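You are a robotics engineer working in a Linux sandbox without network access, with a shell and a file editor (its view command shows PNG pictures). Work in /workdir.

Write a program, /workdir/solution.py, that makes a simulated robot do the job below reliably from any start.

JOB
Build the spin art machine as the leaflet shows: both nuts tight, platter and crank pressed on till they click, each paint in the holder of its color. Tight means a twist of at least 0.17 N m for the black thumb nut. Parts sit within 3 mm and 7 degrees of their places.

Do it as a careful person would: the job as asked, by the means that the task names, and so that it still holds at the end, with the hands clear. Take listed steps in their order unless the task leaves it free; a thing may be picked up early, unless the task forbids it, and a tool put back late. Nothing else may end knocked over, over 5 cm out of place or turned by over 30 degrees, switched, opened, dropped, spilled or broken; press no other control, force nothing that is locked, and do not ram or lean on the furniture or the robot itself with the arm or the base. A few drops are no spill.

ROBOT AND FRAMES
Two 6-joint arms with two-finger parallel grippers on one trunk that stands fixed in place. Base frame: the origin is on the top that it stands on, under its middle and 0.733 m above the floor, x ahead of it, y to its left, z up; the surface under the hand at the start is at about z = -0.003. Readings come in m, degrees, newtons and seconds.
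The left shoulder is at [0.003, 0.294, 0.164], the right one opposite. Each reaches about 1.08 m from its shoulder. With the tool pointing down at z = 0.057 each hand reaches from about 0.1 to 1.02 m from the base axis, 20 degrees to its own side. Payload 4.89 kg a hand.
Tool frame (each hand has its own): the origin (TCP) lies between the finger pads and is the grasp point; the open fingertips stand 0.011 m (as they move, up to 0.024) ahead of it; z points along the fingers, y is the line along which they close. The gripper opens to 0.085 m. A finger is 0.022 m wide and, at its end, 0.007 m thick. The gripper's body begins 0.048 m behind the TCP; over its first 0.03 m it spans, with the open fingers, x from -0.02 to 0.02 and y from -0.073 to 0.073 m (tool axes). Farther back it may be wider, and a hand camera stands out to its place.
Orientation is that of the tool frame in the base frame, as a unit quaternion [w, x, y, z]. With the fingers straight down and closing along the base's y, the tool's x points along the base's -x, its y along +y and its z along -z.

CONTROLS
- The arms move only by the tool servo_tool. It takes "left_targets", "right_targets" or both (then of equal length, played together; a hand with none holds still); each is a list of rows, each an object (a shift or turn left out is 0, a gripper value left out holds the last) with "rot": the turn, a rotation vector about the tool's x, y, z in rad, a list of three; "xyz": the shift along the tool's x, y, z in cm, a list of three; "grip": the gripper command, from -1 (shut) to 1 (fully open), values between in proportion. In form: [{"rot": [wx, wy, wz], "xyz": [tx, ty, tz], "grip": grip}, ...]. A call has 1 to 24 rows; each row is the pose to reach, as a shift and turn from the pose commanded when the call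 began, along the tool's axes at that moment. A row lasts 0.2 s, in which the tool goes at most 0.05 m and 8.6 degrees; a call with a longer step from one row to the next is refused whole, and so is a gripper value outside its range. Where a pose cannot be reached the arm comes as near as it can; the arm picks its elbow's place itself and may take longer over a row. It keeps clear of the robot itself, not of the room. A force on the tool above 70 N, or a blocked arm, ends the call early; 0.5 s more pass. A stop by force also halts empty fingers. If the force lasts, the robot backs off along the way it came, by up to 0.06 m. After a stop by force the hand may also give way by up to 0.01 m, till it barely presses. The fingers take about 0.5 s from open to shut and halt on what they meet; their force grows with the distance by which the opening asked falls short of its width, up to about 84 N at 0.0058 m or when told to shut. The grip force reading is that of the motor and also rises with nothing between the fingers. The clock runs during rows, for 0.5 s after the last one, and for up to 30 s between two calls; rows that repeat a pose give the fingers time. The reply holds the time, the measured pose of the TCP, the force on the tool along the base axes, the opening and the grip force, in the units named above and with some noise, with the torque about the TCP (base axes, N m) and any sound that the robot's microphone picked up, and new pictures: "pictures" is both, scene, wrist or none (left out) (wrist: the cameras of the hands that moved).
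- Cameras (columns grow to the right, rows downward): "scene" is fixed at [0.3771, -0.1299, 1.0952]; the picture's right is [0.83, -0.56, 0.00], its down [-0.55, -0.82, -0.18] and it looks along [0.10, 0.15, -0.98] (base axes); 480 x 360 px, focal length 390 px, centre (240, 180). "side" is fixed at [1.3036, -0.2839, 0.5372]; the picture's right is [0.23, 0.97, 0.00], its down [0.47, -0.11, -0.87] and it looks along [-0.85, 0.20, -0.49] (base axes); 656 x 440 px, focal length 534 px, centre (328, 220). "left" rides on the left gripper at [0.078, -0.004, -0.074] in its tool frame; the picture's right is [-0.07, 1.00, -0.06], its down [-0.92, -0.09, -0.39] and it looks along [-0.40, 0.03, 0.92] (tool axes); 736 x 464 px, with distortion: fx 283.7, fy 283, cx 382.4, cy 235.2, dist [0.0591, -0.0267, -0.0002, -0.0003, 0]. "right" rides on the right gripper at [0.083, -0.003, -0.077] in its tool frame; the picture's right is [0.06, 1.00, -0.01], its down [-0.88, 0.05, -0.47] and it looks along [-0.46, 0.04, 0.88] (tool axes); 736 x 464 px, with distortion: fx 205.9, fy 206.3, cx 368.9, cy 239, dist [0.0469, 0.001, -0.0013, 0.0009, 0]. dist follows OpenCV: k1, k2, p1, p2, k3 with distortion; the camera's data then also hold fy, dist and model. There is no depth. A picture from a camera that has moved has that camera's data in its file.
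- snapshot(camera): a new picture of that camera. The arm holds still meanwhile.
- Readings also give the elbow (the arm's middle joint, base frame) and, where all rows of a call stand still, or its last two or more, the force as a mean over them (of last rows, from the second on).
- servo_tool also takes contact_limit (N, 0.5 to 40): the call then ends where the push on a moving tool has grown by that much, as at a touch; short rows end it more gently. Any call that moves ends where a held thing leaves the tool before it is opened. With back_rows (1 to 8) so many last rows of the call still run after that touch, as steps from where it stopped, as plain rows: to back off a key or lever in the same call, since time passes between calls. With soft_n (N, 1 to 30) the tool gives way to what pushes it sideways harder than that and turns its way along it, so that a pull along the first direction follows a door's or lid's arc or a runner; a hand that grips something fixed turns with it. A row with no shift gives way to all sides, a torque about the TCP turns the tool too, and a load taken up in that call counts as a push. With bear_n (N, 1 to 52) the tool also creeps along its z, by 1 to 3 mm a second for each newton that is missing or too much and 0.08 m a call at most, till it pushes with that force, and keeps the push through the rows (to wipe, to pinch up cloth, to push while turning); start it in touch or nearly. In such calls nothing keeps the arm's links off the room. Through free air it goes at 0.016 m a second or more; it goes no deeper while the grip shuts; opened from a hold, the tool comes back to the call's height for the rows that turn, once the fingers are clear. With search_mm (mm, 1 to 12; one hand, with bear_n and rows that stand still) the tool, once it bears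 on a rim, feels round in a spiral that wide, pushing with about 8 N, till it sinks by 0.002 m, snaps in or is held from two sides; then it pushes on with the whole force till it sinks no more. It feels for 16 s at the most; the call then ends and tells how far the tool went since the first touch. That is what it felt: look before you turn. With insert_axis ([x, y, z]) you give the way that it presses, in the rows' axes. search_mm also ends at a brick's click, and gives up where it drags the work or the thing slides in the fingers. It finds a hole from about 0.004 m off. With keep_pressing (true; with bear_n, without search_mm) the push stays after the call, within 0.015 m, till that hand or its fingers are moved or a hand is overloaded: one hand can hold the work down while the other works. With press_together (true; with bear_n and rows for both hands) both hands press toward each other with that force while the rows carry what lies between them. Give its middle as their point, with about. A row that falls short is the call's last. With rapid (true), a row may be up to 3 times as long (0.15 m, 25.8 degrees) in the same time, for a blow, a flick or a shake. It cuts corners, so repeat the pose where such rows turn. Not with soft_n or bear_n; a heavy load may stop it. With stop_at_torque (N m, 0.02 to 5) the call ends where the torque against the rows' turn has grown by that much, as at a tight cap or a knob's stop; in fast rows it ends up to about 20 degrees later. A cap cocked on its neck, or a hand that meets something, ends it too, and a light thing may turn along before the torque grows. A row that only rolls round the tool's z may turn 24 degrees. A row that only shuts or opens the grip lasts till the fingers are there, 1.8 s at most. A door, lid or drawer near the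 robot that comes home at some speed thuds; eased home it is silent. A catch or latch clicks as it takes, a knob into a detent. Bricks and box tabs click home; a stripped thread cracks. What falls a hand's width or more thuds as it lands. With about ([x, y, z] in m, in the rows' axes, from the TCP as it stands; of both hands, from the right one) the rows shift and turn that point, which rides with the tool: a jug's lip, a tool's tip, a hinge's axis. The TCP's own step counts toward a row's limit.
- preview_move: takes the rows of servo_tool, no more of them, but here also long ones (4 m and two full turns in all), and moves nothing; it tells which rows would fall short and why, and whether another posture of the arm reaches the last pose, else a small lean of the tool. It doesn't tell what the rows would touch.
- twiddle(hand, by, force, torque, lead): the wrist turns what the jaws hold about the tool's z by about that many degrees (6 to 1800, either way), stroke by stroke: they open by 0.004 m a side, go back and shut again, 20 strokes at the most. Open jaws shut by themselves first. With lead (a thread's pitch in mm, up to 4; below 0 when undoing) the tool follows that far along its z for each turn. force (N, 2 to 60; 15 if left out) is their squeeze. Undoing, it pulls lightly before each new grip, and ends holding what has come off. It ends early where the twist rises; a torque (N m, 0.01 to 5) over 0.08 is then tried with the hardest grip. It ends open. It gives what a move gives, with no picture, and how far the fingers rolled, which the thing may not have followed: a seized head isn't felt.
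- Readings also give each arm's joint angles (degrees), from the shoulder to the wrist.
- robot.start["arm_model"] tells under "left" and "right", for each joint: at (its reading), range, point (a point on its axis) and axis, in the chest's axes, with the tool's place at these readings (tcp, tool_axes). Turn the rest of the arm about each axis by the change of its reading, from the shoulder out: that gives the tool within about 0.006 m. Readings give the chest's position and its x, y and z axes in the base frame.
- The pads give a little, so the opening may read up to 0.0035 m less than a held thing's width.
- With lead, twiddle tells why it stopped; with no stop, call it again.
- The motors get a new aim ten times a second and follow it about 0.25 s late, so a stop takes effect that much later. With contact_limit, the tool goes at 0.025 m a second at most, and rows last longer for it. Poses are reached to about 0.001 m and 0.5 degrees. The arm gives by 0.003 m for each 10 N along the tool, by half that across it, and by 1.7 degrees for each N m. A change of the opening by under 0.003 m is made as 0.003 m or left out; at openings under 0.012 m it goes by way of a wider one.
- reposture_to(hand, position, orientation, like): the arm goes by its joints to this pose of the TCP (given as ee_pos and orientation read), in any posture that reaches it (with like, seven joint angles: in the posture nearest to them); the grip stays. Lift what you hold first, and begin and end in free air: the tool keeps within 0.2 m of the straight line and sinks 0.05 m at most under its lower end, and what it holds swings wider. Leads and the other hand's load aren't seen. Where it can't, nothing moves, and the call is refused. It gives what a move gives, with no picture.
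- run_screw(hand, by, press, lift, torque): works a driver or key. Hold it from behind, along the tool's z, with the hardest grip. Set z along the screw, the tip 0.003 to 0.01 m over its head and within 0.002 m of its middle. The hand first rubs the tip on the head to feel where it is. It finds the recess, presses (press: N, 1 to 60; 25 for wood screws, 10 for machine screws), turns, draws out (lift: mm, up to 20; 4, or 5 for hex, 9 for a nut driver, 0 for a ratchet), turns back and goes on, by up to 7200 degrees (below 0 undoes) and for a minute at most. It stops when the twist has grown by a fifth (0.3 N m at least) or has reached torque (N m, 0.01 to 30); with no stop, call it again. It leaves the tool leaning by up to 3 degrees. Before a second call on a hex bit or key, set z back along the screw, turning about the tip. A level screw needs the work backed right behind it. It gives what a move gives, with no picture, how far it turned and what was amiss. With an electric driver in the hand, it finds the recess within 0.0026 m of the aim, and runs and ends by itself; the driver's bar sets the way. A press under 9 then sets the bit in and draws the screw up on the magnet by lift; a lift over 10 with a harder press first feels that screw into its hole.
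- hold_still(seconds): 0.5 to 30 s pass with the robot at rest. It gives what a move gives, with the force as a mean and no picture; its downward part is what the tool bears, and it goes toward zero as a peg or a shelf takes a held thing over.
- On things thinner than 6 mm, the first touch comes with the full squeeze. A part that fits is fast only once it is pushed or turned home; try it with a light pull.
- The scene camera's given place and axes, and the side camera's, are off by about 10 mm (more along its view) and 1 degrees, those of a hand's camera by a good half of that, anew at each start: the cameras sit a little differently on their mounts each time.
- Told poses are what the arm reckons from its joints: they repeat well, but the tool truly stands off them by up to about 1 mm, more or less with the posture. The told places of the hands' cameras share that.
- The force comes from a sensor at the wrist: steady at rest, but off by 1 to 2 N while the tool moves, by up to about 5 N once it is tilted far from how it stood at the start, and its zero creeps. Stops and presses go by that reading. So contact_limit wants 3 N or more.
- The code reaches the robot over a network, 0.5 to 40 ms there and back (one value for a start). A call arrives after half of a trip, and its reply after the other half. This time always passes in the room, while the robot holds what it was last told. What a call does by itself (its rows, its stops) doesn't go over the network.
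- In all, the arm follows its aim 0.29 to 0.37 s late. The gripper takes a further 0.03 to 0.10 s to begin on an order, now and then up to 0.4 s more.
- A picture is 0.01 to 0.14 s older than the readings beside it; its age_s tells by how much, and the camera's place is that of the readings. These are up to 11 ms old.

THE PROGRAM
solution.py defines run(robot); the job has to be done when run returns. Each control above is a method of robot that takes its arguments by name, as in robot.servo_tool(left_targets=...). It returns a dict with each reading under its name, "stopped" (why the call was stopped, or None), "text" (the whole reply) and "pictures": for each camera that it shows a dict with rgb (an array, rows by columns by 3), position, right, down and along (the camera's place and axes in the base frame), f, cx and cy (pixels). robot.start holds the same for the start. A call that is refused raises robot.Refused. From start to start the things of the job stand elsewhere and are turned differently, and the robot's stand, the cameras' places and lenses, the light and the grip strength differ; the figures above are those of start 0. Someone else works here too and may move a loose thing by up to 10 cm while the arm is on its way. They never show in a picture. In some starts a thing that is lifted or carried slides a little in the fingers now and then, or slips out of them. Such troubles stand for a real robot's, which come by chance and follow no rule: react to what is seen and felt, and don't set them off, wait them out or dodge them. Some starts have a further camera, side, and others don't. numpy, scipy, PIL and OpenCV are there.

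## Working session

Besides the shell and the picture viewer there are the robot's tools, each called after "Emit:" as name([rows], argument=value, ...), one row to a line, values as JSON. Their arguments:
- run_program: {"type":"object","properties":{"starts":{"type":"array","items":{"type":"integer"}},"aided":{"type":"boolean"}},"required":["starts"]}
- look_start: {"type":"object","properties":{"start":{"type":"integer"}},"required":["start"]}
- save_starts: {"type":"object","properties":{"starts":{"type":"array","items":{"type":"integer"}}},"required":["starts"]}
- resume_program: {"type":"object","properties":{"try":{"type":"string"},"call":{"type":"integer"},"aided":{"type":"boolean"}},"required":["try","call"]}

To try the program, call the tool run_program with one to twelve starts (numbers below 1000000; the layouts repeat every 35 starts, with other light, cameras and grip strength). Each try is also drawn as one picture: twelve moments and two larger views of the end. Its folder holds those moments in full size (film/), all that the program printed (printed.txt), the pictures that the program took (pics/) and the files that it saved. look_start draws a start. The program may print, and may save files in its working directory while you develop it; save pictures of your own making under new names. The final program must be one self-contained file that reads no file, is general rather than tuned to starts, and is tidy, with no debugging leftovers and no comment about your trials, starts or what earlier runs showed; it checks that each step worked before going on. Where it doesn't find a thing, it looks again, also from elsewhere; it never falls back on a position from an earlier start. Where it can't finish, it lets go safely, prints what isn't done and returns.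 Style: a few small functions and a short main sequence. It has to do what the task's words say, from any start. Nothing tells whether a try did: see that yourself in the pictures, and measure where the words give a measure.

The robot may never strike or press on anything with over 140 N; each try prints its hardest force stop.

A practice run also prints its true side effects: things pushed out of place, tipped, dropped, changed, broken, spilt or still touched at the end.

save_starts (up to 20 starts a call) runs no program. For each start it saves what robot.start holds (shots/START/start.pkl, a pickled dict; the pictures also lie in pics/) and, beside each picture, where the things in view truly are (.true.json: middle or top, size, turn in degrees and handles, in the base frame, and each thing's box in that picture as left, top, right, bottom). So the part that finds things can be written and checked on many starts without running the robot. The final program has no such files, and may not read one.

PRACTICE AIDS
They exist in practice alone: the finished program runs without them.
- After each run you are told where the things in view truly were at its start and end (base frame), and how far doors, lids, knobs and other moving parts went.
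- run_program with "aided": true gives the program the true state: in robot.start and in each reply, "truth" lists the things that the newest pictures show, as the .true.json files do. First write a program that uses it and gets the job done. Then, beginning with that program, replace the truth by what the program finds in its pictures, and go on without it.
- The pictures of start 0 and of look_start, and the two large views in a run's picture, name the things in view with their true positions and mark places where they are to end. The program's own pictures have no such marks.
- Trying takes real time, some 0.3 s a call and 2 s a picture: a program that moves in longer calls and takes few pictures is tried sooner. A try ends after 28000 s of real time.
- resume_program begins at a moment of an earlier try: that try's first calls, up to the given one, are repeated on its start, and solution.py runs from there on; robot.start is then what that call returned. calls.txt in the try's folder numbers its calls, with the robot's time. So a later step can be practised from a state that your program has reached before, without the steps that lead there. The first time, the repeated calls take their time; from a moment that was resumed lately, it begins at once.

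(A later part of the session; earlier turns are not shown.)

```bash
cd /workdir/dev; ls; ls src; wc -l src/*; cat build.py; ls ../runs | tail -15
```

```text
all.txt
build.py
cal
cal4.pkl
collect.py
ed.py
exp1.py
gaps.py
geofit.py
geofit2.py
geofit3.py
ims0.pkl
ims1.pkl
leaf.py
lg
lib0.py
m0.png
m1.png
m2.png
mont.py
o0
o1
off.py
ov.py
par.sh
plan.py
prelude.py
reh.py
rh
rv.py
show.py
src
src_bak1
src_bak2
src_bak3
t1.py
t10.py
t11.py
t12.py
t13.py
t14.py
t2.py
t20.py
t21.py
t22.py
t23.py
t24.py
t25.py
t26.py
t27.py
t28.py
t29.py
t3.py
t30.py
t31.py
t32.py
t4.py
t5.py
t6.py
t7.py
t8.py
t9.py
tr.py
v.png
v2.png
vw.py
a_geom.py
b_arm.py
c_vision.py
d_parts.py
e_bench.py
f_job.py
  244 src/a_geom.py
  196 src/b_arm.py
  309 src/c_vision.py
  112 src/d_parts.py
  305 src/e_bench.py
  431 src/f_job.py
 1597 total
import glob,sys,re
o=dict(a.split('=',1) for a in sys.argv[1:] if '=' in a)
s='\n\n\n'.join(open(f).read().strip('\n') for f in sorted(glob.glob('/workdir/dev/src/*.py')))+'\n'
if 'final' in sys.argv:
    L=[]
    for l in s.split('\n'):
        if l.endswith('#D'): continue
        if l.endswith('  #U'): l=l[4:-4]
        L.append(re.sub(r'^(\s+)c, ',r'\1_, ',l))
    s='\n'.join(L)
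else:
    s+='\n\n'+open('/workdir/dev/prelude.py').read()+'STOP = %r\nSTATE = %s\n'%(o.get('stop'),open(o['state']).read() if 'state' in o else None)
    import tr
    s+='ONLY = %r\n'%{tuple(tr.start(n)['left_ee_pos'][:2]):v for n,v in eval(o.get('only','{}')).items()}
compile(s,'s','exec');open(o.get('out','/workdir/solution.py'),'w').write(s);print(s.count('\n'),'lines')
015_start63
015_start64
015_start67
016_start100
016_start102
016_start49
016_start57
016_start68
016_start69
016_start70
016_start76
016_start81
016_start82
016_start95
016_start96
```

```bash
cd /workdir/dev; cat src/a_geom.py src/b_arm.py
```

```text
"""Builds the spin art machine: gears, bridge, nuts, splash guard, platter, crank and paints.

Every part is a small solid model. The hand cameras are calibrated on the machine's base, parts are found by colour
and fitted to their edges in several pictures, and each step is checked by sight and touch before the next one.
Lengths are in m and angles in degrees unless a name or comment says otherwise. Poses are 4 x 4 matrices.
"""
import itertools
from contextlib import suppress
from copy import copy
from dataclasses import dataclass, field, replace
from functools import cached_property, lru_cache

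import cv2
import numpy as np
from scipy.spatial.transform import Rotation

MM = 0.001
X, Y, Z = np.eye(3)
norm, inverse = np.linalg.norm, np.linalg.inv


class Trouble(Exception):
    """A step did not work."""


# ---------------------------------------------------------------- poses

def pose(position=(0, 0, 0), rotation=np.eye(3)):
    result = np.eye(4)
    result[:3, :3], result[:3, 3] = rotation, position
    return result


def shift(x=0.0, y=0.0, z=0.0):
    return pose((x, y, z))


def nudge(six):
    """The pose for a shift and a rotation vector."""
    return pose(six[:3], cv2.Rodrigues(np.array(six[3:6], float))[0])


def turn(axis, degrees):
    return nudge(np.r_[0, 0, 0, np.radians(degrees) * np.asarray(axis)])


def apply(frame, points):
    return np.asarray(points) @ frame[:3, :3].T + frame[:3, 3]


def rotvec(frame):
    return Rotation.from_matrix(frame[:3, :3]).as_rotvec()


def unit(vectors):
    return vectors / np.maximum(norm(vectors, axis=-1, keepdims=True), 1e-12)


def heading(vector):
    return np.degrees(np.arctan2(vector[1], vector[0]))


def wrap(angle, period=360.0):
    return (angle + period / 2) % period - period / 2


def tilt(frame):
    return np.degrees(np.arccos(np.clip(frame[2, 2], -1, 1)))


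def angle_between(one, other):
    return np.degrees(norm(rotvec(inverse(one) @ other)))


def turned_about(frame, rotation, point):
    return pose(point) @ rotation @ pose(-np.asarray(point)) @ frame


def circle(angles):
    return np.stack([np.cos(angles), np.sin(angles)], -1)


def at_height(points, z):
    return np.concatenate([points, np.broadcast_to(z, points.shape[:-1])[..., None]], -1)


def top(rated, count=1):
    return sorted(rated, key=lambda pair: -pair[0])[:count]


def cheapest(priced, surcharge):
    """The lowest total and its choice among (price, choice) pairs; the surcharge is reckoned only while it matters."""
    best = np.inf, None
    for price, choice in sorted(priced, key=lambda pair: pair[0]):
        if price >= best[0]:
            break
        best = min(best, (price + surcharge(choice), choice), key=lambda pair: pair[0])
    return best


# ---------------------------------------------------------------- solid models

TOOTH_DEPTH, TOOTH_FOOT, TOOTH_TIP = 6.3, 2.7, 1.4


@dataclass(frozen=True)
class Prism:
    """An upright piece of a model, in mm: a rounded box, cylinder, tube or toothed wheel, or a flat ring mark."""
    r: float
    z0: float
    z1: float
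    x: float = 0.0
    y: float = 0.0
    hx: float = 0.0
    hy: float = 0.0
    bore: float = 0.0
    teeth: int = 0
    coloured: bool = True

    @lru_cache(None)
    def outline(self):
        """Points round the cross-section, and the outline's direction at each."""
        if self.teeth:
            points, along = self.tooth_outline()
        elif self.hx:
            sides = circle(np.arange(4) * np.pi / 2)
            along = np.repeat(sides[:, ::-1], 16, 0)
            points = np.repeat(sides, 16, 0) * (self.hx + self.r, self.hy + self.r)
            points += along * np.tile(np.linspace(-0.95, 0.95, 16), 4)[:, None] * (self.hx, self.hy)
        else:
            out = circle(np.linspace(0, 2 * np.pi, 12 if self.r < 5 else 32 if self.r < 25 else 72, endpoint=False))
            points, along = out * self.r, out[:, ::-1] * (-1, 1)
        if self.bore:
            out = circle(np.linspace(0, 2 * np.pi, 16 if self.bore < 5 else 32, endpoint=False))
            points, along = np.r_[points, out * self.bore], np.r_[along, out[:, ::-1] * (-1, 1)]
        return points + (self.x, self.y), along

    def tooth_outline(self):
        foot, tip = complex(self.r - TOOTH_DEPTH, TOOTH_FOOT), complex(self.r, TOOTH_TIP)
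        flank = foot + (tip - foot) * np.array([0.4, 0.7])
        spin = np.exp(2j * np.pi * np.arange(self.teeth) / self.teeth)[:, None]
        points = (spin * np.r_[flank, flank.conj(), self.r]).ravel()
        along = (spin * np.r_[[tip - foot] * 2, [(tip - foot).conjugate()] * 2, 1j]).ravel()
        return np.c_[points.real, points.imag], unit(np.c_[along.real, along.imag])

    def edges(self, eye):
        """Points on the rims and on the contour seen from the eye, with their directions."""
        flat, along = self.outline()
        levels = [self.z1] if self.z0 == self.z1 else [self.z0, self.z1]
        if self.teeth:
            levels = [self.z1 if eye[2] > self.z0 else self.z0]
        points, directions = [at_height(flat, z) for z in levels], [at_height(along, 0)] * len(levels)
        offset = eye[:2] - (self.x, self.y)
        if not (self.hx or self.teeth) and self.z1 - self.z0 > 5.5 and norm(offset) > self.r:
            spread = np.arccos(self.r / norm(offset))
            sides = circle(np.arctan2(offset[1], offset[0]) + np.array([-spread, spread])) * self.r + (self.x, self.y)
            for share in np.linspace(0.15, 0.85, 8 if self.z1 - self.z0 > 12.5 else 3):
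                points.append(at_height(sides, self.z0 + share * (self.z1 - self.z0)))
                directions.append([Z, Z])
        return np.concatenate(points), np.concatenate(directions)

    def distance(self, points):
        """Signed distance of points from the surface."""
        dx, dy = abs(points[..., 0] - self.x) - self.hx, abs(points[..., 1] - self.y) - self.hy
        radial = np.hypot(np.maximum(dx, 0), np.maximum(dy, 0)) + np.minimum(np.maximum(dx, dy), 0)
        across = np.maximum(radial - self.r, self.bore - radial) if self.bore else radial - self.r
        along = np.maximum(self.z0 - points[..., 2], points[..., 2] - self.z1)
        return np.hypot(np.maximum(across, 0), np.maximum(along, 0)) + np.minimum(np.maximum(across, along), 0)

    def hides(self, points, eye):
        """Which of the points this piece covers, seen from the eye."""
        half = np.array([self.hx + self.r, self.hy + self.r, (self.z1 - self.z0) / 2])
        middle = np.array([self.x, self.y, (self.z0 + self.z1) / 2])
        rays = eye - points + 1e-9
        a, b = (middle - half - points) / rays, (middle + half - points) / rays
        enter, leave = np.minimum(a, b).max(1).clip(0, 1), np.maximum(a, b).min(1).clip(0, 1)
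        hit = leave > enter
        if hit.any():
            steps = np.linspace(enter[hit], leave[hit], 30 if self.bore else 12)[..., None]
            hit[hit] = self.distance(points[hit] + steps * rays[hit]).min(0) < -0.15
        return hit


@lru_cache(None)
def surface(shape, spacing):
    """Points on a model's sides, in rings at most so many mm apart."""
    return np.concatenate([at_height(p.outline()[0][::2], z) for p in shape
                           for z in np.linspace(p.z0, p.z1, 2 + int((p.z1 - p.z0) / spacing))])


@dataclass(eq=False)
class Body:
    """A model at a pose. Its scale takes the model's mm to m; the arms keep its margin away from it."""
    name: str
    shape: tuple
    frame: np.ndarray = field(default_factory=pose)
    scale: float = MM
    margin: float = 0.004

    @property
    def position(self):
        return self.frame[:3, 3]

    @cached_property
    def bounds(self):
        points = self.points()
        return np.array([points.min(0), points.max(0)])

    @property
    def middle(self):
        return self.bounds.mean(0)

    def point(self, x=0.0, y=0.0, z=0.0):
        return self.to_world(np.array([x, y, z]))

    def to_world(self, points):
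        return apply(self.frame, points * self.scale)

    def to_model(self, points):
        return apply(inverse(self.frame), points) / self.scale

    def at(self, frame):
        return replace(self, frame=frame)

    def points(self, spacing=np.inf):
        return self.to_world(surface(self.shape, spacing))

    def distance(self, points):
        local = self.to_model(points)
        return np.min([p.distance(local) for p in self.shape], 0) * self.scale

    def intrusion(self, points, radii):
        """How far balls at these points come within the margin."""
        near = (abs(points - self.middle) - 0.55 * np.ptp(self.bounds, axis=0)).max(1) < radii + self.margin
        return max(0.0, (self.margin + radii[near] - self.distance(points[near])).max()) if near.any() else 0.0

    def hides(self, points, eye):
        local, eye = self.to_model(points), self.to_model(eye)
        return np.any([p.hides(local, eye) for p in self.shape if p.z1 > p.z0], 0)

    def edges(self, eye):
        """Edge points and directions in the model's own frame."""
        points, directions = zip(*[p.edges(self.to_model(eye)) for p in self.shape])
        return np.concatenate(points), np.concatenate(directions)
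# ---------------------------------------------------------------- arms

DOWN = turn(Y, 180)
WIDE = 0.085
ROLL_LIMIT = 170
UPPER_ARM, FOREARM, SIDE_OFFSET, WRIST_LINK, HAND_LENGTH = 0.425, 0.392, 0.134, 0.1, 0.242
CAMERA, CAMERA_ROOM = (0.09, 0, -0.11), 0.09
LINK_RADII = np.repeat([0.065, 0.069, 0.06, 0.046, 0.045, 0.045], 16)
FINGER = (0, 38, 22, 7.4), (8, 40, 22, 14), (39, 70, 39, 32)  # mm from and to behind the tip, width, thickness
PALM = (Prism(0, -95, -46, hx=20, hy=68), Prism(43, -300, -67), Prism(0, -118, -82, x=-45, hx=15, hy=22),
        Prism(0, -115, -63, x=75, hx=37, hy=25))


def tip_reach(gap):
    """How far the fingertips stand ahead of the TCP."""
    return np.sqrt(0.05715 ** 2 - (gap / 2 - 0.006) ** 2) - 0.03315


def hand_model(tool, gap):
    gap = round(float(gap), 3)
    half, tip = gap / 2 / MM, tip_reach(gap) / MM
    fingers = tuple(Prism(0, tip - back, tip - front, y=side * (half + thick / 2), hx=wide / 2, hy=thick / 2)
                    for front, back, wide, thick in FINGER for side in (-1, 1))
    return Body("hand", fingers + PALM, tool, margin=0.04)


class Arm:
    """One arm: its readings, its reach and its moves. The load is the held part, in the tool's frame."""

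    def __init__(self, robot, side):
        self.robot, self.side, self.reply = robot, side, robot.start
        self.sign = -1 if side == "left" else 1
        self.hub = np.add(robot.start["arm_model"][side]["point"][0], robot.start["chest position"])
        self.posture = self.read("joint angles").tolist()
        self.mount, self.grey = np.zeros(6), np.full(3, 90.0)
        self.load, self.rest, self.clicks, self.dead_ends = None, self.tool, 0, []

    def read(self, name):
        return np.array(self.reply[f"{self.side}_{name}"], float)

    @property
    def tool(self):
        return pose(self.read("ee_pos"), Rotation.from_quat(np.roll(self.read("orientation"), -1)).as_matrix())

    @property
    def gap(self):
        return float(self.read("finger_gap"))

    @property
    def held(self):
        return self.load.at(self.tool @ self.load.frame)

    @property
    def grips(self):
        return self.gap > 0.0015 and self.read("gripper_force") > 5

    def directions(self, position, pointing):
        """The way the arm faces, its inner side and the way of its wrist link."""
        wrist = position - HAND_LENGTH * pointing - self.hub
        aside = np.arcsin(min(1.0, SIDE_OFFSET / norm(wrist[:2])))
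        ahead = np.r_[circle(np.arctan2(wrist[1], wrist[0]) - self.sign * aside), 0]
        inward = self.sign * np.cross(Z, ahead)
        return ahead, inward, -self.sign * unit(np.cross(inward, pointing))

    def roll(self, tool):
        link = self.directions(tool[:3, 3], tool[:3, 2])[2]
        return -heading(-link @ tool[:3, :3])

    def rolled(self, position, pointing, roll):
        """The tool's pose with the last joint at this angle."""
        back = -self.directions(position, pointing)[2]
        return pose(position, np.c_[back, np.cross(pointing, back), pointing]) @ turn(Z, roll)

    def links(self, tool):
        """Points along the arm's links, and a strain that grows from zero as the pose gets out of reach."""
        ahead, inward, link = self.directions(tool[:3, 3], tool[:3, 2])
        wrist, offset = tool[:3, 3] - HAND_LENGTH * tool[:3, 2] - self.hub, SIDE_OFFSET * inward
        end = wrist - WRIST_LINK * link - offset
        span, upright = np.clip(norm(end), 0.14, 0.81), np.array([ahead, Z])
        rise = np.arctan2(end[2], end @ ahead)
        rise += np.arccos((UPPER_ARM ** 2 + span ** 2 - FOREARM ** 2) / (2 * UPPER_ARM * span))
        elbow = UPPER_ARM * circle(rise) @ upright
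        bend = heading(upright @ link) - heading(upright @ (end - elbow))
        strain = max(0, 10 * abs(norm(end) - span), 0.19 - norm(wrist[:2]), (abs(inward @ tool[:3, 2]) - 0.85) / 2,
                     (bend - 174) / 100, (abs(self.roll(tool)) - ROLL_LIMIT) / 100,
                     (-self.sign * heading(ahead) - 50) / 200)
        starts = [0 * offset, 1.03 * offset, elbow + offset, elbow, end - 0.2 * offset, end + offset - 0.035 * link]
        ends = [1.18 * offset, elbow + offset, elbow, end + 0.07 * (end - elbow), end + offset, wrist]
        return self.hub + np.linspace(starts, ends, 16, axis=1).reshape(-1, 3), strain

    def envelope(self, tool):
        """The room that the arm takes while its hand points down and rolls at this place."""
        links = zip(self.links(tool)[0][::4] / MM, LINK_RADII[::4] / MM)
        x, y, z = tool[:3, 3] / MM
        ends = Prism(70, z, z + 300, x, y), Prism(115, z + 55, z + 125, x, y), Prism(80, 0, 230, *self.hub[:2] / MM)
        return Body("arm", ends + tuple(Prism(r, z - r, z + r, x, y) for (x, y, z), r in links), margin=0.03)

    def stops_near(self, tool):
        """How often the arm has been stopped within some 10 cm and 40 degrees of this pose."""
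        return sum(norm((end - tool) * (1, 1, 1, 10)) < 1 for end in self.dead_ends)

    def crowding(self, tool, obstacles, gap=None, extra=0.0, with_load=False):
        """By how many mm in all the arm at this pose comes within the obstacles' margins."""
        links, total = self.links(tool)
        if total > 0.05:
            return 10 * total / MM
        hand = hand_model(tool, self.gap if gap is None else gap).points(14)
        own = np.r_[links[:32:3], [self.hub - 0.07 * Z, self.hub - 0.13 * Z]]
        total += max(0.0, 0.115 - norm(hand[::7, None] - own, axis=2).min())
        total += max(0.0, 0.16 - norm(links[64::3, None] - own, axis=2).min())
        total += max(0.0, CAMERA_ROOM - norm(links[48:80] - apply(tool, CAMERA), axis=1).min())
        total += 0.01 * self.stops_near(tool)
        points = np.concatenate([links, hand] + ([apply(tool, self.load.points(14))] if with_load and self.load else []))
        radii = np.r_[LINK_RADII, np.full(len(points) - len(links), extra)]
        return (total + sum(body.intrusion(points, radii) for body in obstacles)) / MM

    def between(self, start, goal, step=0.04, step_turn=8.0):
        """Poses that lead from start to goal, round the shoulder and without taking the wrist past its stops."""
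        def polar(tool):
            wrist = apply(tool, -HAND_LENGTH * Z) - self.hub
            return norm(wrist[:2]), np.arctan2(wrist[1], wrist[0]), tool[2, 3], self.roll(tool), *tool[:3, 2]

        def posed(radius, bearing, z, roll, *pointing):
            pointing = unit(np.array(pointing))
            flat = radius * circle(bearing) + (self.hub + HAND_LENGTH * pointing)[:2]
            return self.rolled(np.r_[flat, z], pointing, roll)

        count = 1
        while True:
            path = [posed(*values) for values in np.linspace(polar(start), polar(goal), count + 1)]
            excess = max(max(norm((b - a)[:3, 3]) / step, angle_between(a, b) / step_turn)
                         for a, b in zip(path, path[1:]))
            if excess <= 1 or count > 100:
                return path[1:]
            count = 1 + int(count * excess)

    def send(self, rows, **options):
        """Plays rows. Tells whether a stop that was asked for ended them."""
        self.reply = self.robot.servo_tool(**{f"{self.side}_targets": rows}, **options)
        self.clicks += any(sound in str(self.reply.get("heard")) for sound in ("snap", "click"))
        stop = self.reply["stopped"] or ""
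        if "left the tool" in stop:
            raise Trouble(f"something slipped out of the {self.side} hand")
        if "out of reach" in self.reply["text"] or "blocked" in stop or (stop and not options):
            self.dead_ends.append(self.tool)
            raise Trouble(f"the {self.side} arm was stopped: {stop or 'out of reach'}")
        return bool(stop)

    def follow(self, path, gap=None, **options):
        grip = {} if gap is None else {"grip": float(np.clip(2 * gap / WIDE - 1, -1, 1))}
        for first in range(0, len(path), 22):
            steps = [inverse(self.tool) @ p for p in path[first:first + 22]]
            if self.send([{"xyz": (100 * s[:3, 3]).tolist(), "rot": rotvec(s).tolist(), **grip} for s in steps],
                         **options):
                return True
        return False

    def move(self, goal, gap=None, step=0.04, **options):
        return self.follow(self.between(self.tool, goal, step) + [goal] * 2, gap, **options)

    def spin(self, roll, step=22.0, sink=0.0, **options):
        """Rolls the tool about its own axis till the last joint is at this angle."""
        by = roll - self.roll(self.tool)
        shares = [*np.linspace(0, 1, 2 + int(abs(by) / step))[1:], 1.0, 1.0]
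        return self.send([{"rot": [0, 0, float(np.radians(by) * s)], "xyz": [0, 0, float(100 * sink * s)]}
                          for s in shares], **options)

    def set_gap(self, gap):
        self.send([{"grip": float(np.clip(2 * gap / WIDE - 1, -1, 1))}] * 2)

    def travel(self, goal, obstacles, gap=None):
        """Goes up, across and down to the goal, as low as is safe, and if need be by way of its rest."""
        def crowding(route):
            path = route[:1] + [p for leg in zip(route, route[1:]) for p in self.between(*leg, 0.025, 20)]
            return sum(self.crowding(p, obstacles, max(self.gap, gap or 0), 0.015, True) for p in path)

        start, routes = self.tool, []
        for z in np.arange(min(start[2, 3], goal[2, 3]), 0.58, 0.025):
            rise, drop = (shift(z=max(0, z - p[2, 3])) @ p for p in (start, goal))
            routes += [(10 * z, [rise, drop]), (10 * z + 30, [rise, self.rest, drop])]
        rise, *across = cheapest(routes, crowding)[1]
        if rise[2, 3] > start[2, 3] + MM:
            self.move(rise)
        for stop in across:
            self.move(stop, gap)
        if across[-1][2, 3] > goal[2, 3] + MM:
            self.move(goal)

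    def unfold(self):
        """Goes to rest by the joints, from a posture that no straight move gets out of."""
        turned = np.roll(Rotation.from_matrix(self.rest[:3, :3]).as_quat(), 1)
        self.reply = self.robot.reposture_to(hand=self.side, position=self.rest[:3, 3].tolist(),
                                             orientation=turned.tolist(), like=self.posture)

    def look(self):
        return View(self.robot.snapshot(camera=self.side)["pictures"][self.side], self, self.tool, self.gap)
```

```bash
cd /workdir/dev; cat src/c_vision.py src/d_parts.py
```

```text
# ---------------------------------------------------------------- seeing

CELL = 0.004
GROUND = np.stack(np.meshgrid(np.arange(-0.1, 1.1, CELL), np.arange(-0.75, 0.75, CELL), indexing="ij"), -1)
FREE = (0.01, 0.01, 0.01, 0.3, 0.3, 0.3)
LEVEL = (0.02, 0.02, 0.0005, 0.0, 0.0, 0.2)


def sample(image, pixels):
    pixels = np.asarray(pixels, np.float32)
    values = cv2.remap(image, pixels.reshape(len(pixels), -1, 2), None, cv2.INTER_LINEAR)
    return values.reshape(pixels.shape[:-1] + image.shape[2:])


def grown(mask, pixels):
    return cv2.dilate(mask.astype(np.uint8), cv2.getStructuringElement(cv2.MORPH_ELLIPSE, (2 * pixels + 1,) * 2)) > 0


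class View:
    """A picture of a hand camera. The arm's mount corrects the camera's told place."""

    def __init__(self, picture, arm, tool, gap):
        axes = np.c_[picture["right"], picture["down"], picture["along"]]
        self.arm, self.told = arm, pose(picture["position"], Rotation.from_matrix(axes).as_matrix())
        self.focal = np.array([picture["f"], picture.get("fy", picture["f"])])
        self.centre, self.lens = np.array([picture["cx"], picture["cy"]]), picture.get("dist", np.zeros(5))
        self.rgb, self.hand = picture["rgb"], hand_model(tool, gap)
        self.clear = np.zeros(self.rgb.shape[:2], np.uint8)
        self.mask_hand()

    @property
    @lru_cache(4)
    def image(self):
        return cv2.GaussianBlur(self.rgb.astype(np.float32), (0, 0), 0.7)

    def mask_hand(self):
        fingers = self.silhouette(replace(self.hand, shape=self.hand.shape[:-3]))
        self.clear[3:-3, 3:-3] = ~grown(fingers, 7)[3:-3, 3:-3]

    @property
    def eye(self):
        return apply(self.told, self.arm.mount[:3])

    def project(self, points):
        local = apply(inverse(self.told @ nudge(self.arm.mount)), points)
        depth = np.maximum(local[..., 2], 0.005)
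        x, y = local[..., 0] / depth, local[..., 1] / depth
        k1, k2, p1, p2, k3 = self.lens
        square = np.minimum(x * x + y * y, 1.2 * norm(self.centre / self.focal) ** 2)
        gain = 1 + square * (k1 + square * (k2 + square * k3)) + 2 * (p1 * y + p2 * x)
        return np.stack([x * gain + p2 * square, y * gain + p1 * square], -1) * self.focal + self.centre

    def silhouette(self, body):
        mask = 0 * self.clear
        for piece in body.shape:
            points = body.to_world(surface((piece,), np.inf))
            points = points[apply(inverse(self.told), points)[:, 2] > 0.005]
            if len(points):
                cv2.fillConvexPoly(mask, cv2.convexHull((16 * self.project(points)).astype(np.int32)), 1, shift=4)
        return mask > 0

    def without(self, bodies):
        """The same picture with these bodies masked out."""
        view = copy(self)
        view.clear = self.clear * ~grown(sum(map(self.silhouette, bodies), 0 * self.clear), 3)
        return view

    def shows(self, points):
        return sample(self.clear, self.project(points)) > 0


def ground_map(views, images, z):
    """The images seen from above at the heights z, as a mean over the views; NaN where none shows."""
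    points = at_height(GROUND, z)
    total = sum(sample(np.dstack([image * view.clear, view.clear]), view.project(points))
                for view, image in zip(views, images))
    return total[..., 0] / np.where(total[..., 1] > 0.5, total[..., 1], np.nan)


def scan(views, feature, body, near, yaws, least=0.2):
    """Slides and turns a flat body from the origin to where the feature steps up most across its outline."""
    plate, images = body.shape[0], [feature(view) for view in views]
    rings = [body.to_world(at_height(replace(plate, r=by).outline()[0][::2], plate.z1)) for by in (-22, -9, 7, 18)]
    levels, level = np.unique(np.round(np.array(rings)[..., 2], 2), return_inverse=True)
    maps = np.array([ground_map(views, images, z) for z in levels])
    places = GROUND[norm(GROUND - near[:2], axis=-1) < 0.22][::2]
    scores = []
    for yaw in yaws:
        cells = np.rint((places[:, None, None] + apply(turn(Z, yaw), rings)[..., :2] - GROUND[0, 0]) / CELL)
        i, j = np.moveaxis(cells.astype(int).clip(0, np.array(GROUND.shape[:2]) - 1), -1, 0)
        values = maps[level.reshape(4, -1), i, j]
        scores.append(np.nan_to_num(np.tanh(4 * (values[:, :2] - values[:, 2:]))).mean((1, 2)))
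    yaw, place = np.unravel_index(np.argmax(scores), np.shape(scores))
    if np.max(scores) < least:
        raise Trouble(f"the {body.name} is not in sight")
    return body.at(shift(*places[place]) @ turn(Z, yaws[yaw]) @ body.frame)


def visible_edges(view, body, most=2000):
    """The body's edge points that are in sight, with their pixels and the edges' normals there."""
    points, along = (values[::1 + len(values) // most] for values in body.edges(view.eye))
    world = body.to_world(points)
    pixels = view.project(world)
    normals = unit(view.project(body.to_world(points + 0.3 * along)) - pixels)[:, ::-1] * (1, -1)
    seen = view.shows(world) & ~body.hides(world, view.eye)
    return points[seen], pixels[seen], normals[seen]


def find_edges(view, body, reach):
    """For each edge point in sight: the point, the nearest clear edge in the picture, its normal and its strength."""
    points, pixels, normals = visible_edges(view, body)
    if not len(points):
        return points, pixels, normals, np.zeros(0)
    steps = np.arange(-reach - 1, reach + 1.1, 0.5)
    colours = np.sqrt(sample(view.image, pixels[:, None] + normals[:, None] * steps[:, None]) + 10)
    slope, steps = norm(colours[:, 2:] - colours[:, :-2], axis=-1), steps[2:-2]
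    before, at, after = slope[:, :-2], slope[:, 1:-1], slope[:, 2:]
    peaks = at * (at > before) * (at >= after)
    best = np.arange(len(points)), (peaks * np.exp(-1.4 * (steps / reach) ** 2)).argmax(1)
    offsets = steps[best[1]] + (0.25 * (before - after) / np.minimum(before - 2 * at + after, -1e-6))[best].clip(-1, 1)
    strength = ramp(peaks[best] - 1.5 * slope.min(1), 0.1, 0.55)
    return points, pixels + normals * offsets[:, None], normals, strength


def misses(body, views, edges):
    return np.concatenate([((view.project(body.to_world(points)) - pixels) * normals).sum(1)
                           for view, (points, pixels, normals, _) in zip(views, edges)])


def improve(errors, guess, weights, tolerance):
    """One robust Gauss-Newton step, with a unit pull of each unknown toward zero."""
    now = errors(guess)
    slopes = np.array([(errors(guess + 1e-3 * e) - now) / 1e-3 for e in np.eye(len(guess))]).T
    step = 0 * guess
    for _ in range(6):
        trusted = slopes.T * weights / (1 + ((now + slopes @ step) / tolerance) ** 2)
        step = -np.linalg.solve(trusted @ slopes + np.eye(len(guess)), trusted @ now + guess)
    return guess + step


def fit(body, views, reaches=(5, 4, 3, 2, 2), slack=FREE, about=None):
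    """Moves the body onto its edges. The slack says how far its pose may go, then its scale and the camera's mount."""
    arm, slack = views[0].arm, np.r_[slack, np.zeros(13 - len(slack))]
    mount, spread, about = arm.mount, np.diag(slack)[:, slack > 0], body.frame if about is None else about

    def varied(unknowns):
        change = spread @ unknowns
        arm.mount = mount + change[7:]
        frame = about @ nudge(change[:6]) @ inverse(about) @ body.frame
        return replace(body, frame=frame, scale=body.scale * (1 + change[6]))

    guess = np.zeros(spread.shape[1])
    for reach in reaches:
        edges = [find_edges(view, varied(guess), reach) for view in views]
        weights = np.concatenate([edge[3] for edge in edges])
        guess = improve(lambda unknowns: misses(varied(unknowns), views, edges), guess, weights, reach / 4)
    return varied(guess)


def support(body, views):
    """The share of the body's edges that the pictures show."""
    shares = []
    for view in views:
        edges = find_edges(view, body, 2)
        shares.append(edges[3] @ np.exp(-misses(body, [view], [edges]) ** 2) / (len(edges[3]) + 3))
    return np.mean(shares)


def ramp(values, low, high):
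    return ((values - low) / (high - low)).clip(0, 1)


@dataclass(frozen=True)
class Colour:
    """A hue with its tolerance, and ramps of saturation and of brightness against the grey board."""
    hue: float
    tolerance: float
    saturation: tuple
    brightness: tuple = (0.1, 0.3)

    def __call__(self, view):
        balanced = (view.image / view.arm.grey * (0.94, 0.97, 1.04)).astype(np.float32)
        hue, saturation, brightness = cv2.split(cv2.cvtColor(balanced, cv2.COLOR_RGB2HSV))
        likeness = ramp(abs(wrap(hue - self.hue)), self.tolerance, self.tolerance / 2)
        return likeness * ramp(saturation, *self.saturation) * ramp(brightness, *self.brightness)


def edge_maps(view, blur):
    """How clear an edge runs across each of eight directions, at each pixel."""
    dy, dx = np.gradient(np.sqrt(view.image + 10), axis=(0, 1))
    xx, xy, yy = (dx * dx).sum(2), (dx * dy).sum(2), (dy * dy).sum(2)
    maps = np.array([c * c * xx + 2 * c * s * xy + s * s * yy for c, s in circle(np.arange(8) * np.pi / 8).tolist()])
    maps = (maps / (maps.max(0) + 1e-6)) ** 3 * ramp(np.sqrt(maps.max(0)), 0.12, 0.7) * view.clear
    return np.array([cv2.GaussianBlur(m - 0.5 * maps.mean(0), (0, 0), blur) for m in maps])


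def colouring(body, views, tints):
    """The mean tint within the body's outline and round it, and the share of the body that is in sight."""
    plain = replace(body, shape=tuple(p for p in body.shape if not p.coloured))
    inside, outside, in_sight = [[0]], [[0]], [[0]]
    for view, tint in zip(views, tints):
        shown = view.silhouette(body)
        inside.append(tint[shown & ~view.silhouette(plain) & (view.clear > 0)])
        outside.append(tint[grown(shown, 7) & ~grown(shown, 1) & (view.clear > 0)])
        in_sight.append(view.clear[shown])
    return [np.concatenate(values).mean() for values in (inside, outside, in_sight)]


def presence(body, views, colour):
    """Near 1 where the body has its edges and its colour."""
    return support(body, views) * ramp(colouring(body, views, map(colour, views))[0], 0, 0.4)


def rating(body, views, tints):
    """Near 1 where the body is in full sight with its edges and its colour, and that colour ends with it."""
    inside, outside, in_sight = colouring(body, views, tints)
    stands_out = ramp(inside, 0, 0.62) * ramp(inside - outside, 0, 0.25) * (1 - 0.3 * outside)
    return support(body, views) * stands_out * ramp(in_sight, 0.1, 0.6)


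def patches(views, tints, z, size, allowed):
    """Where the colour stands out from its surroundings, the clearest place first."""
    seen = np.nan_to_num(ground_map(views, tints, z))
    contrast = cv2.GaussianBlur(seen, (0, 0), 0.25 * size / CELL) - cv2.GaussianBlur(seen, (0, 0), 0.6 * size / CELL)
    peaks = (contrast >= cv2.dilate(contrast, np.ones((9, 9)))) & (contrast > 0.03) & allowed
    return at_height(GROUND, z)[peaks][np.argsort(-contrast[peaks])]


class Finder:
    """Finds how a part lies at a spot: level first, then turned any way, each tried at all places near the spot."""

    def __init__(self, body, colour, spot, levels, views, ground):
        self.body, self.spot, self.views, self.ground = body, spot, views, ground
        offsets = np.arange(-20, 21, 2) * MM
        places = np.array(list(itertools.product(offsets, offsets, levels - spot[2])))
        self.places = places[norm(places[:, :2], axis=1) <= offsets[-1]]
        self.afloat = abs(self.clearance(spot + self.places)) > 0.003
        self.tints = [colour(view) * view.clear for view in views]
        self.cues = [np.r_[edge_maps(view, view.focal[0] * MM / norm(view.eye - spot)), [tint]]
                     for view, tint in zip(views, self.tints)]

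    def probe(self, view, cues, points, layers):
        """The mean of the cues at these points, for each of the places."""
        pixels = view.project(points[:, None] + MM * np.eye(4, 3)).transpose(2, 0, 1)
        pixels[..., :3] = (pixels[..., :3] - pixels[..., 3:]) / MM
        columns, rows = (np.float32(pixels) @ np.float32(at_height(self.places, 1).T) + 0.5).astype(np.int32)
        rows += np.int32(np.reshape(layers, (-1, 1)) * cues.shape[1])
        return cues.take(rows * cues.shape[2] + columns, mode="clip").sum(0) / (len(points) + 3)

    def clearance(self, points):
        return np.min([solid.distance(points) for solid in self.ground], 0)

    def place(self, rotation, score=0.0):
        """The best match of the part turned this way."""
        body = self.body.at(rotation)
        body = body.at(pose(self.spot - np.r_[body.middle[:2], body.points()[:, 2].min()]) @ rotation)
        core = replace(body, shape=tuple(replace(p, r=p.r - 2, teeth=0, bore=0) for p in body.shape if p.coloured))
        core = core.points(12)
        for view, cues in zip(self.views, self.cues):
            points, _, normals = visible_edges(view, body, most=120)
            layers = np.rint(np.arctan2(normals[:, 1], normals[:, 0]) * 8 / np.pi).astype(int) % 8
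            score = score + self.probe(view, cues, body.to_world(points), layers)
            score = score + 0.2 * self.probe(view, cues, core[::1 + len(core) // 25], 8)
        return score.max(), body.at(pose(self.places[score.argmax()]) @ body.frame)

    def rate(self, body):
        resting = np.interp(self.clearance(body.points()).min() / MM, (-12, -3, 5, 15), (0.3, 1, 1, 0.7))
        return rating(body, self.views, self.tints) * resting

    def polish(self, body, slack):
        body = fit(body, self.views, (4, 3, 3, 2, 2), slack)
        if self.body.shape[0].teeth:
            spun = [body.at(body.frame @ turn(Z, yaw)) for yaw in range(0, 180, 2)]
            body = fit(max(spun, key=lambda b: support(b, self.views[:2])), self.views, (3, 2, 2), slack)
        return self.rate(body), body

    def level(self, flip):
        matches = [self.place(turn(Z, yaw) @ turn(X, flip), -1.0 * self.afloat) for yaw in range(0, 360, 15)]
        return self.polish(top(matches)[0][1], LEVEL)

    def any_way(self, level, effort):
        random = np.random.default_rng(effort)
        families = [[turn(apply(turn(Z, yaw), X), 5) @ level.frame for yaw in range(0, 360, 30)]]
        families += [[turn(Z, yaw) @ turn(X, tip) for yaw in range(0, 360, 15)]
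                     for tip in (15, 90, -90, 115, -115, 135, 152)[:7 if effort else 3]]
        families += [[pose(rotation=r) for r in Rotation.random(60, random).as_matrix()] for _ in range(3 * effort)]
        leaders = []
        for turns in families:
            matches = top([self.place(rotation) for rotation in turns], 3)
            for spread in (0.25, 0.18, 0.1) if effort else ():
                turns = [body.frame @ nudge(np.r_[0, 0, 0, random.normal(0, spread, 3)]) for _, body in matches * 4]
                matches = top(matches + [self.place(rotation) for rotation in turns], 3)
            leaders.append(matches[0])
        best = top([self.polish(body, FREE) for _, body in top(leaders, 5 if effort else 2)])[0]
        for yaw in (180, 90, 180) if effort else ():
            swung = self.place(turn(Z, yaw) @ pose(rotation=best[1].frame[:3, :3]))[1]
            best = top([best, self.polish(swung, FREE)])[0]
        for jolt in random.normal(0, [0.001] * 3 + [0.12] * 3, (5 * effort, 6)):
            jolted = best[1].at(turned_about(best[1].frame, nudge(jolt), best[1].middle))
            best = top([best, self.polish(jolted, FREE)])[0]
        return best

    def best(self, effort):
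        level = top([self.level(flip) for flip in (0, 180)[:1 + effort]])[0]
        if level[0] > 0.55:
            return level
        other = self.any_way(level[1], effort)
        log('   up %.2f any %.2f t%.0f' % (level[0], other[0], tilt(other[1].frame)))  #D
        return level if level[0] + 0.4 * max(0, level[0] - 0.2) > other[0] else other
# ---------------------------------------------------------------- the kit and the workplace, in mm

P = Prism
PIN_X, POST_X, HOLDER_X, HOLDER_Y, PLATE, BRIDGE_TOP = 54.8, 137.6, (-100.3, -55.2, -10.0), -72.2, 15.7, 42.0
HOLDERS = tuple(P(16, 0, 14, x=x, y=HOLDER_Y, bore=12.3) for x in HOLDER_X)
BASE = (P(2, -PLATE, 0, y=-20, hx=155.5, hy=71.7),
        *[P(11.9, 0, 0, x=x) for x in (-PIN_X, 0, PIN_X)],
        *[P(3, 0, height, x=x) for x, height in ((-PIN_X, 25), (0, 39), (PIN_X, 25))],
        *HOLDERS,
        *[P(r, z0, z1, x=x) for x in (-POST_X, POST_X) for r, z0, z1 in ((10, 0, 32), (3, 32, 55))])
BRIDGE = (P(0.5, 0, 10, hx=152, hy=18.7), *[P(9.1, 10, 10, x=x) for x in (-PIN_X, PIN_X)],
          *[P(2.9, 10, 10, x=x) for x in (-POST_X, 0, POST_X)])
PURPLE = P(17.8, 0, 9, teeth=10), P(8.8, 9, 51.5), P(3.2, 51.5, 60, coloured=False)
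GREEN = P(42, 0, 8.3, teeth=26), P(18, 8.3, 18.4, teeth=10), P(8, 18.4, 30.5, bore=2.9)
ORANGE = P(42, 9.5, 17.7, teeth=26), P(11, 0, 9.5), P(8.7, 17.7, 51.5), P(3.2, 51.5, 60, coloured=False)
GUARD = P(52.2, 0, 28.8, bore=48.6), P(48.8, 0, 2.3, bore=9.6)
PLATTER = P(39.4, 0, 4.2), P(7.6, 4.2, 25.3)
DROPPER = P(11.9, 0, 38.4), P(7.3, 42.5, 50.4, coloured=False), P(2.1, 50.4, 60, coloured=False)
NUT = P(12.3, 4.8, 15.6, bore=2.9), P(7.7, 0, 4.8, bore=3.1)
CRANK = P(8.8, 0, 13.3), P(7.6, 0, 33.3, x=33), P(0.3, 0, 7.8, x=16.5, hx=16.5, hy=5.5)

BOARD = (P(0, -100, 0, hx=430, hy=170),)
MAT = (P(0, -1, 0, hx=425, hy=165),)
TABLE = (P(0, -300, -12, hx=3000, hy=3000),)
LEAFLET = (P(0, -2, 0, y=150, hx=210, hy=150),)
LEAFLET_LEAN = shift(y=-0.094) @ turn(X, 62)
LEAFLET_PROP = P(0, 0, 200, y=30, hx=150, hy=30), P(0, 0, 3, hx=210, hy=96)
TRUNK = P(40, 0, 1200), P(60, 0, 110)
ARM_FOOT = (P(80, 0, 230),)
PITCHES = [0] + [sign * by for by in (12, 24, 35, 45, 54, 62, 75, 90, 110, 135) for sign in (1, -1)]


@dataclass(frozen=True)
class Grip:
    """Fingers across an axis: their lowest point, the width between them and the step between closing directions."""
    z: float
    width: float
    x: float = 0.0
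    aside: float = 0.0
    step: int = 15

    def holds(self, body):
        """The tool's poses, each with its pitch against the part's axis and a price for being off centre."""
        first, reach = heading(body.frame[2]) * (self.step < 180), tip_reach(self.width * body.scale)
        for yaw, pitch in itertools.product(first + np.arange(0, 360, self.step), PITCHES):
            for inset in (1, 4, 7.5, 11, 14) if pitch else (11,):
                height = self.z * body.scale + inset * MM * abs(np.sin(np.radians(pitch)))
                crossing = shift(x=self.x * body.scale) @ turn(Z, yaw) @ shift(y=self.aside * body.scale, z=height)
                back = shift(x=np.sign(pitch) * (11 - inset) * MM, z=0.004 * (abs(pitch) > 62) - reach)
                tool = body.frame @ crossing @ DOWN @ turn(Y, pitch) @ back
                if abs(tool[2, 1]) < 0.55:
                    yield tool, pitch, abs(inset - np.interp(abs(pitch), (0, 62, 75), (11, 1, 4))) / 8


class GripFromBelow(Grip):
    """The same for a part that stands on its head, aslant, so that the part can be laid on its side."""

    def holds(self, body):
        for tool, pitch, price in super().holds(body.at(body.frame @ shift(z=2 * self.z * body.scale) @ turn(X, 180))):
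            if 30 < abs(pitch) < 63:
                yield tool, 180 - abs(pitch), price


@dataclass(frozen=True)
class Pinch:
    """Fingers on two faces: the height midway, the thickness and how far the tips go past the axis at x."""
    z: float
    width: float
    x: float = 0.0
    past: float = 3.0

    def holds(self, body):
        middle = body.frame @ shift(self.x * body.scale, 0, self.z * body.scale)
        back = self.past * body.scale - tip_reach(self.width * body.scale)
        for yaw, roll, skew, aside in itertools.product(range(0, 360, 6), (90, -90), (0, 7, -7), (0, 4, -4, 7, -7)):
            tool = middle @ turn(Z, yaw) @ turn(Y, 90) @ turn(Z, roll + skew) @ shift(aside * MM, 0, back)
            yield tool, 90, 2 + abs(aside) / 8 + abs(skew) / 2


@dataclass(frozen=True)
class Part:
    """A part and its seat on the base. It first meets its pin at the height entry, and fits at these turns."""
    shape: tuple
    colour: Colour
    grips: tuple
    seat: tuple
    entry: float
    turns: range = range(0, 360, 15)
    stands_off: float = 0.0
    soft: bool = False


RED, BLACK = Colour(0, 18, (0.4, 0.65)), Colour(0, 360, (0.5, 0.3), (1.1, 0.45))
YELLOW, BLUE = Colour(45, 16, (0.55, 0.8), (0.4, 0.8)), Colour(226, 22, (0.3, 0.55))
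PARTS = {
    "bridge": Part(BRIDGE, Colour(22, 16, (0.25, 0.5)), (Grip(2, 38.4, step=180),), (0, 0, 32), 60, range(0, 360, 180)),
    "splash guard": Part(GUARD, Colour(191, 24, (0.35, 0.6)), (Grip(10, 4, aside=50.2),), (PIN_X, 0, BRIDGE_TOP), 60),
    "green gear": Part(GREEN, Colour(135, 36, (0.2, 0.4)), (Grip(20, 16), Pinch(4.2, 8.3, past=-27)), (0, 0, 0), 40),
    "purple gear": Part(PURPLE, Colour(268, 28, (0.25, 0.45)), (Grip(28, 17.6),), (PIN_X, 0, 0), 27),
    "platter": Part(PLATTER, Colour(0, 360, (0.24, 0.13), (1.35, 1.7)), (Grip(6, 15.4), Pinch(2.1, 4.2, past=-25)),
                    (PIN_X, 0, 52), 60, stands_off=1.5),
    "crank": Part(CRANK, RED, (Grip(2.5, 17.6, step=180), Grip(10, 15.4, x=33), Grip(15, 15.4, x=33),
                               GripFromBelow(11, 17.6, step=180), Pinch(6.6, 13.3), Pinch(16.6, 33.3, x=33)),
                  (-PIN_X, 0, 52), 60, range(1), stands_off=1.5),
    "orange gear": Part(ORANGE, Colour(27, 14, (0.3, 0.8), (0.5, 1.0)), (Grip(28, 17.6), Pinch(13.6, 8.2, past=-27)),
                        (-PIN_X, 0, 0), 27),
    **{f"{name} paint": Part(DROPPER, colour, (Grip(18, 23.8),), (x, HOLDER_Y, 0), 15, soft=True)
       for name, colour, x in zip(("red", "yellow", "blue"), (RED, YELLOW, BLUE), HOLDER_X)},
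    **{f"{name} nut": Part(NUT, BLACK, (Grip(2.5, 24.8), GripFromBelow(13, 24.8), Pinch(7.8, 15.6)),
                           (x, 0, BRIDGE_TOP), 55, stands_off=7.0)
       for name, x in (("first", -POST_X), ("second", POST_X))},
}
```

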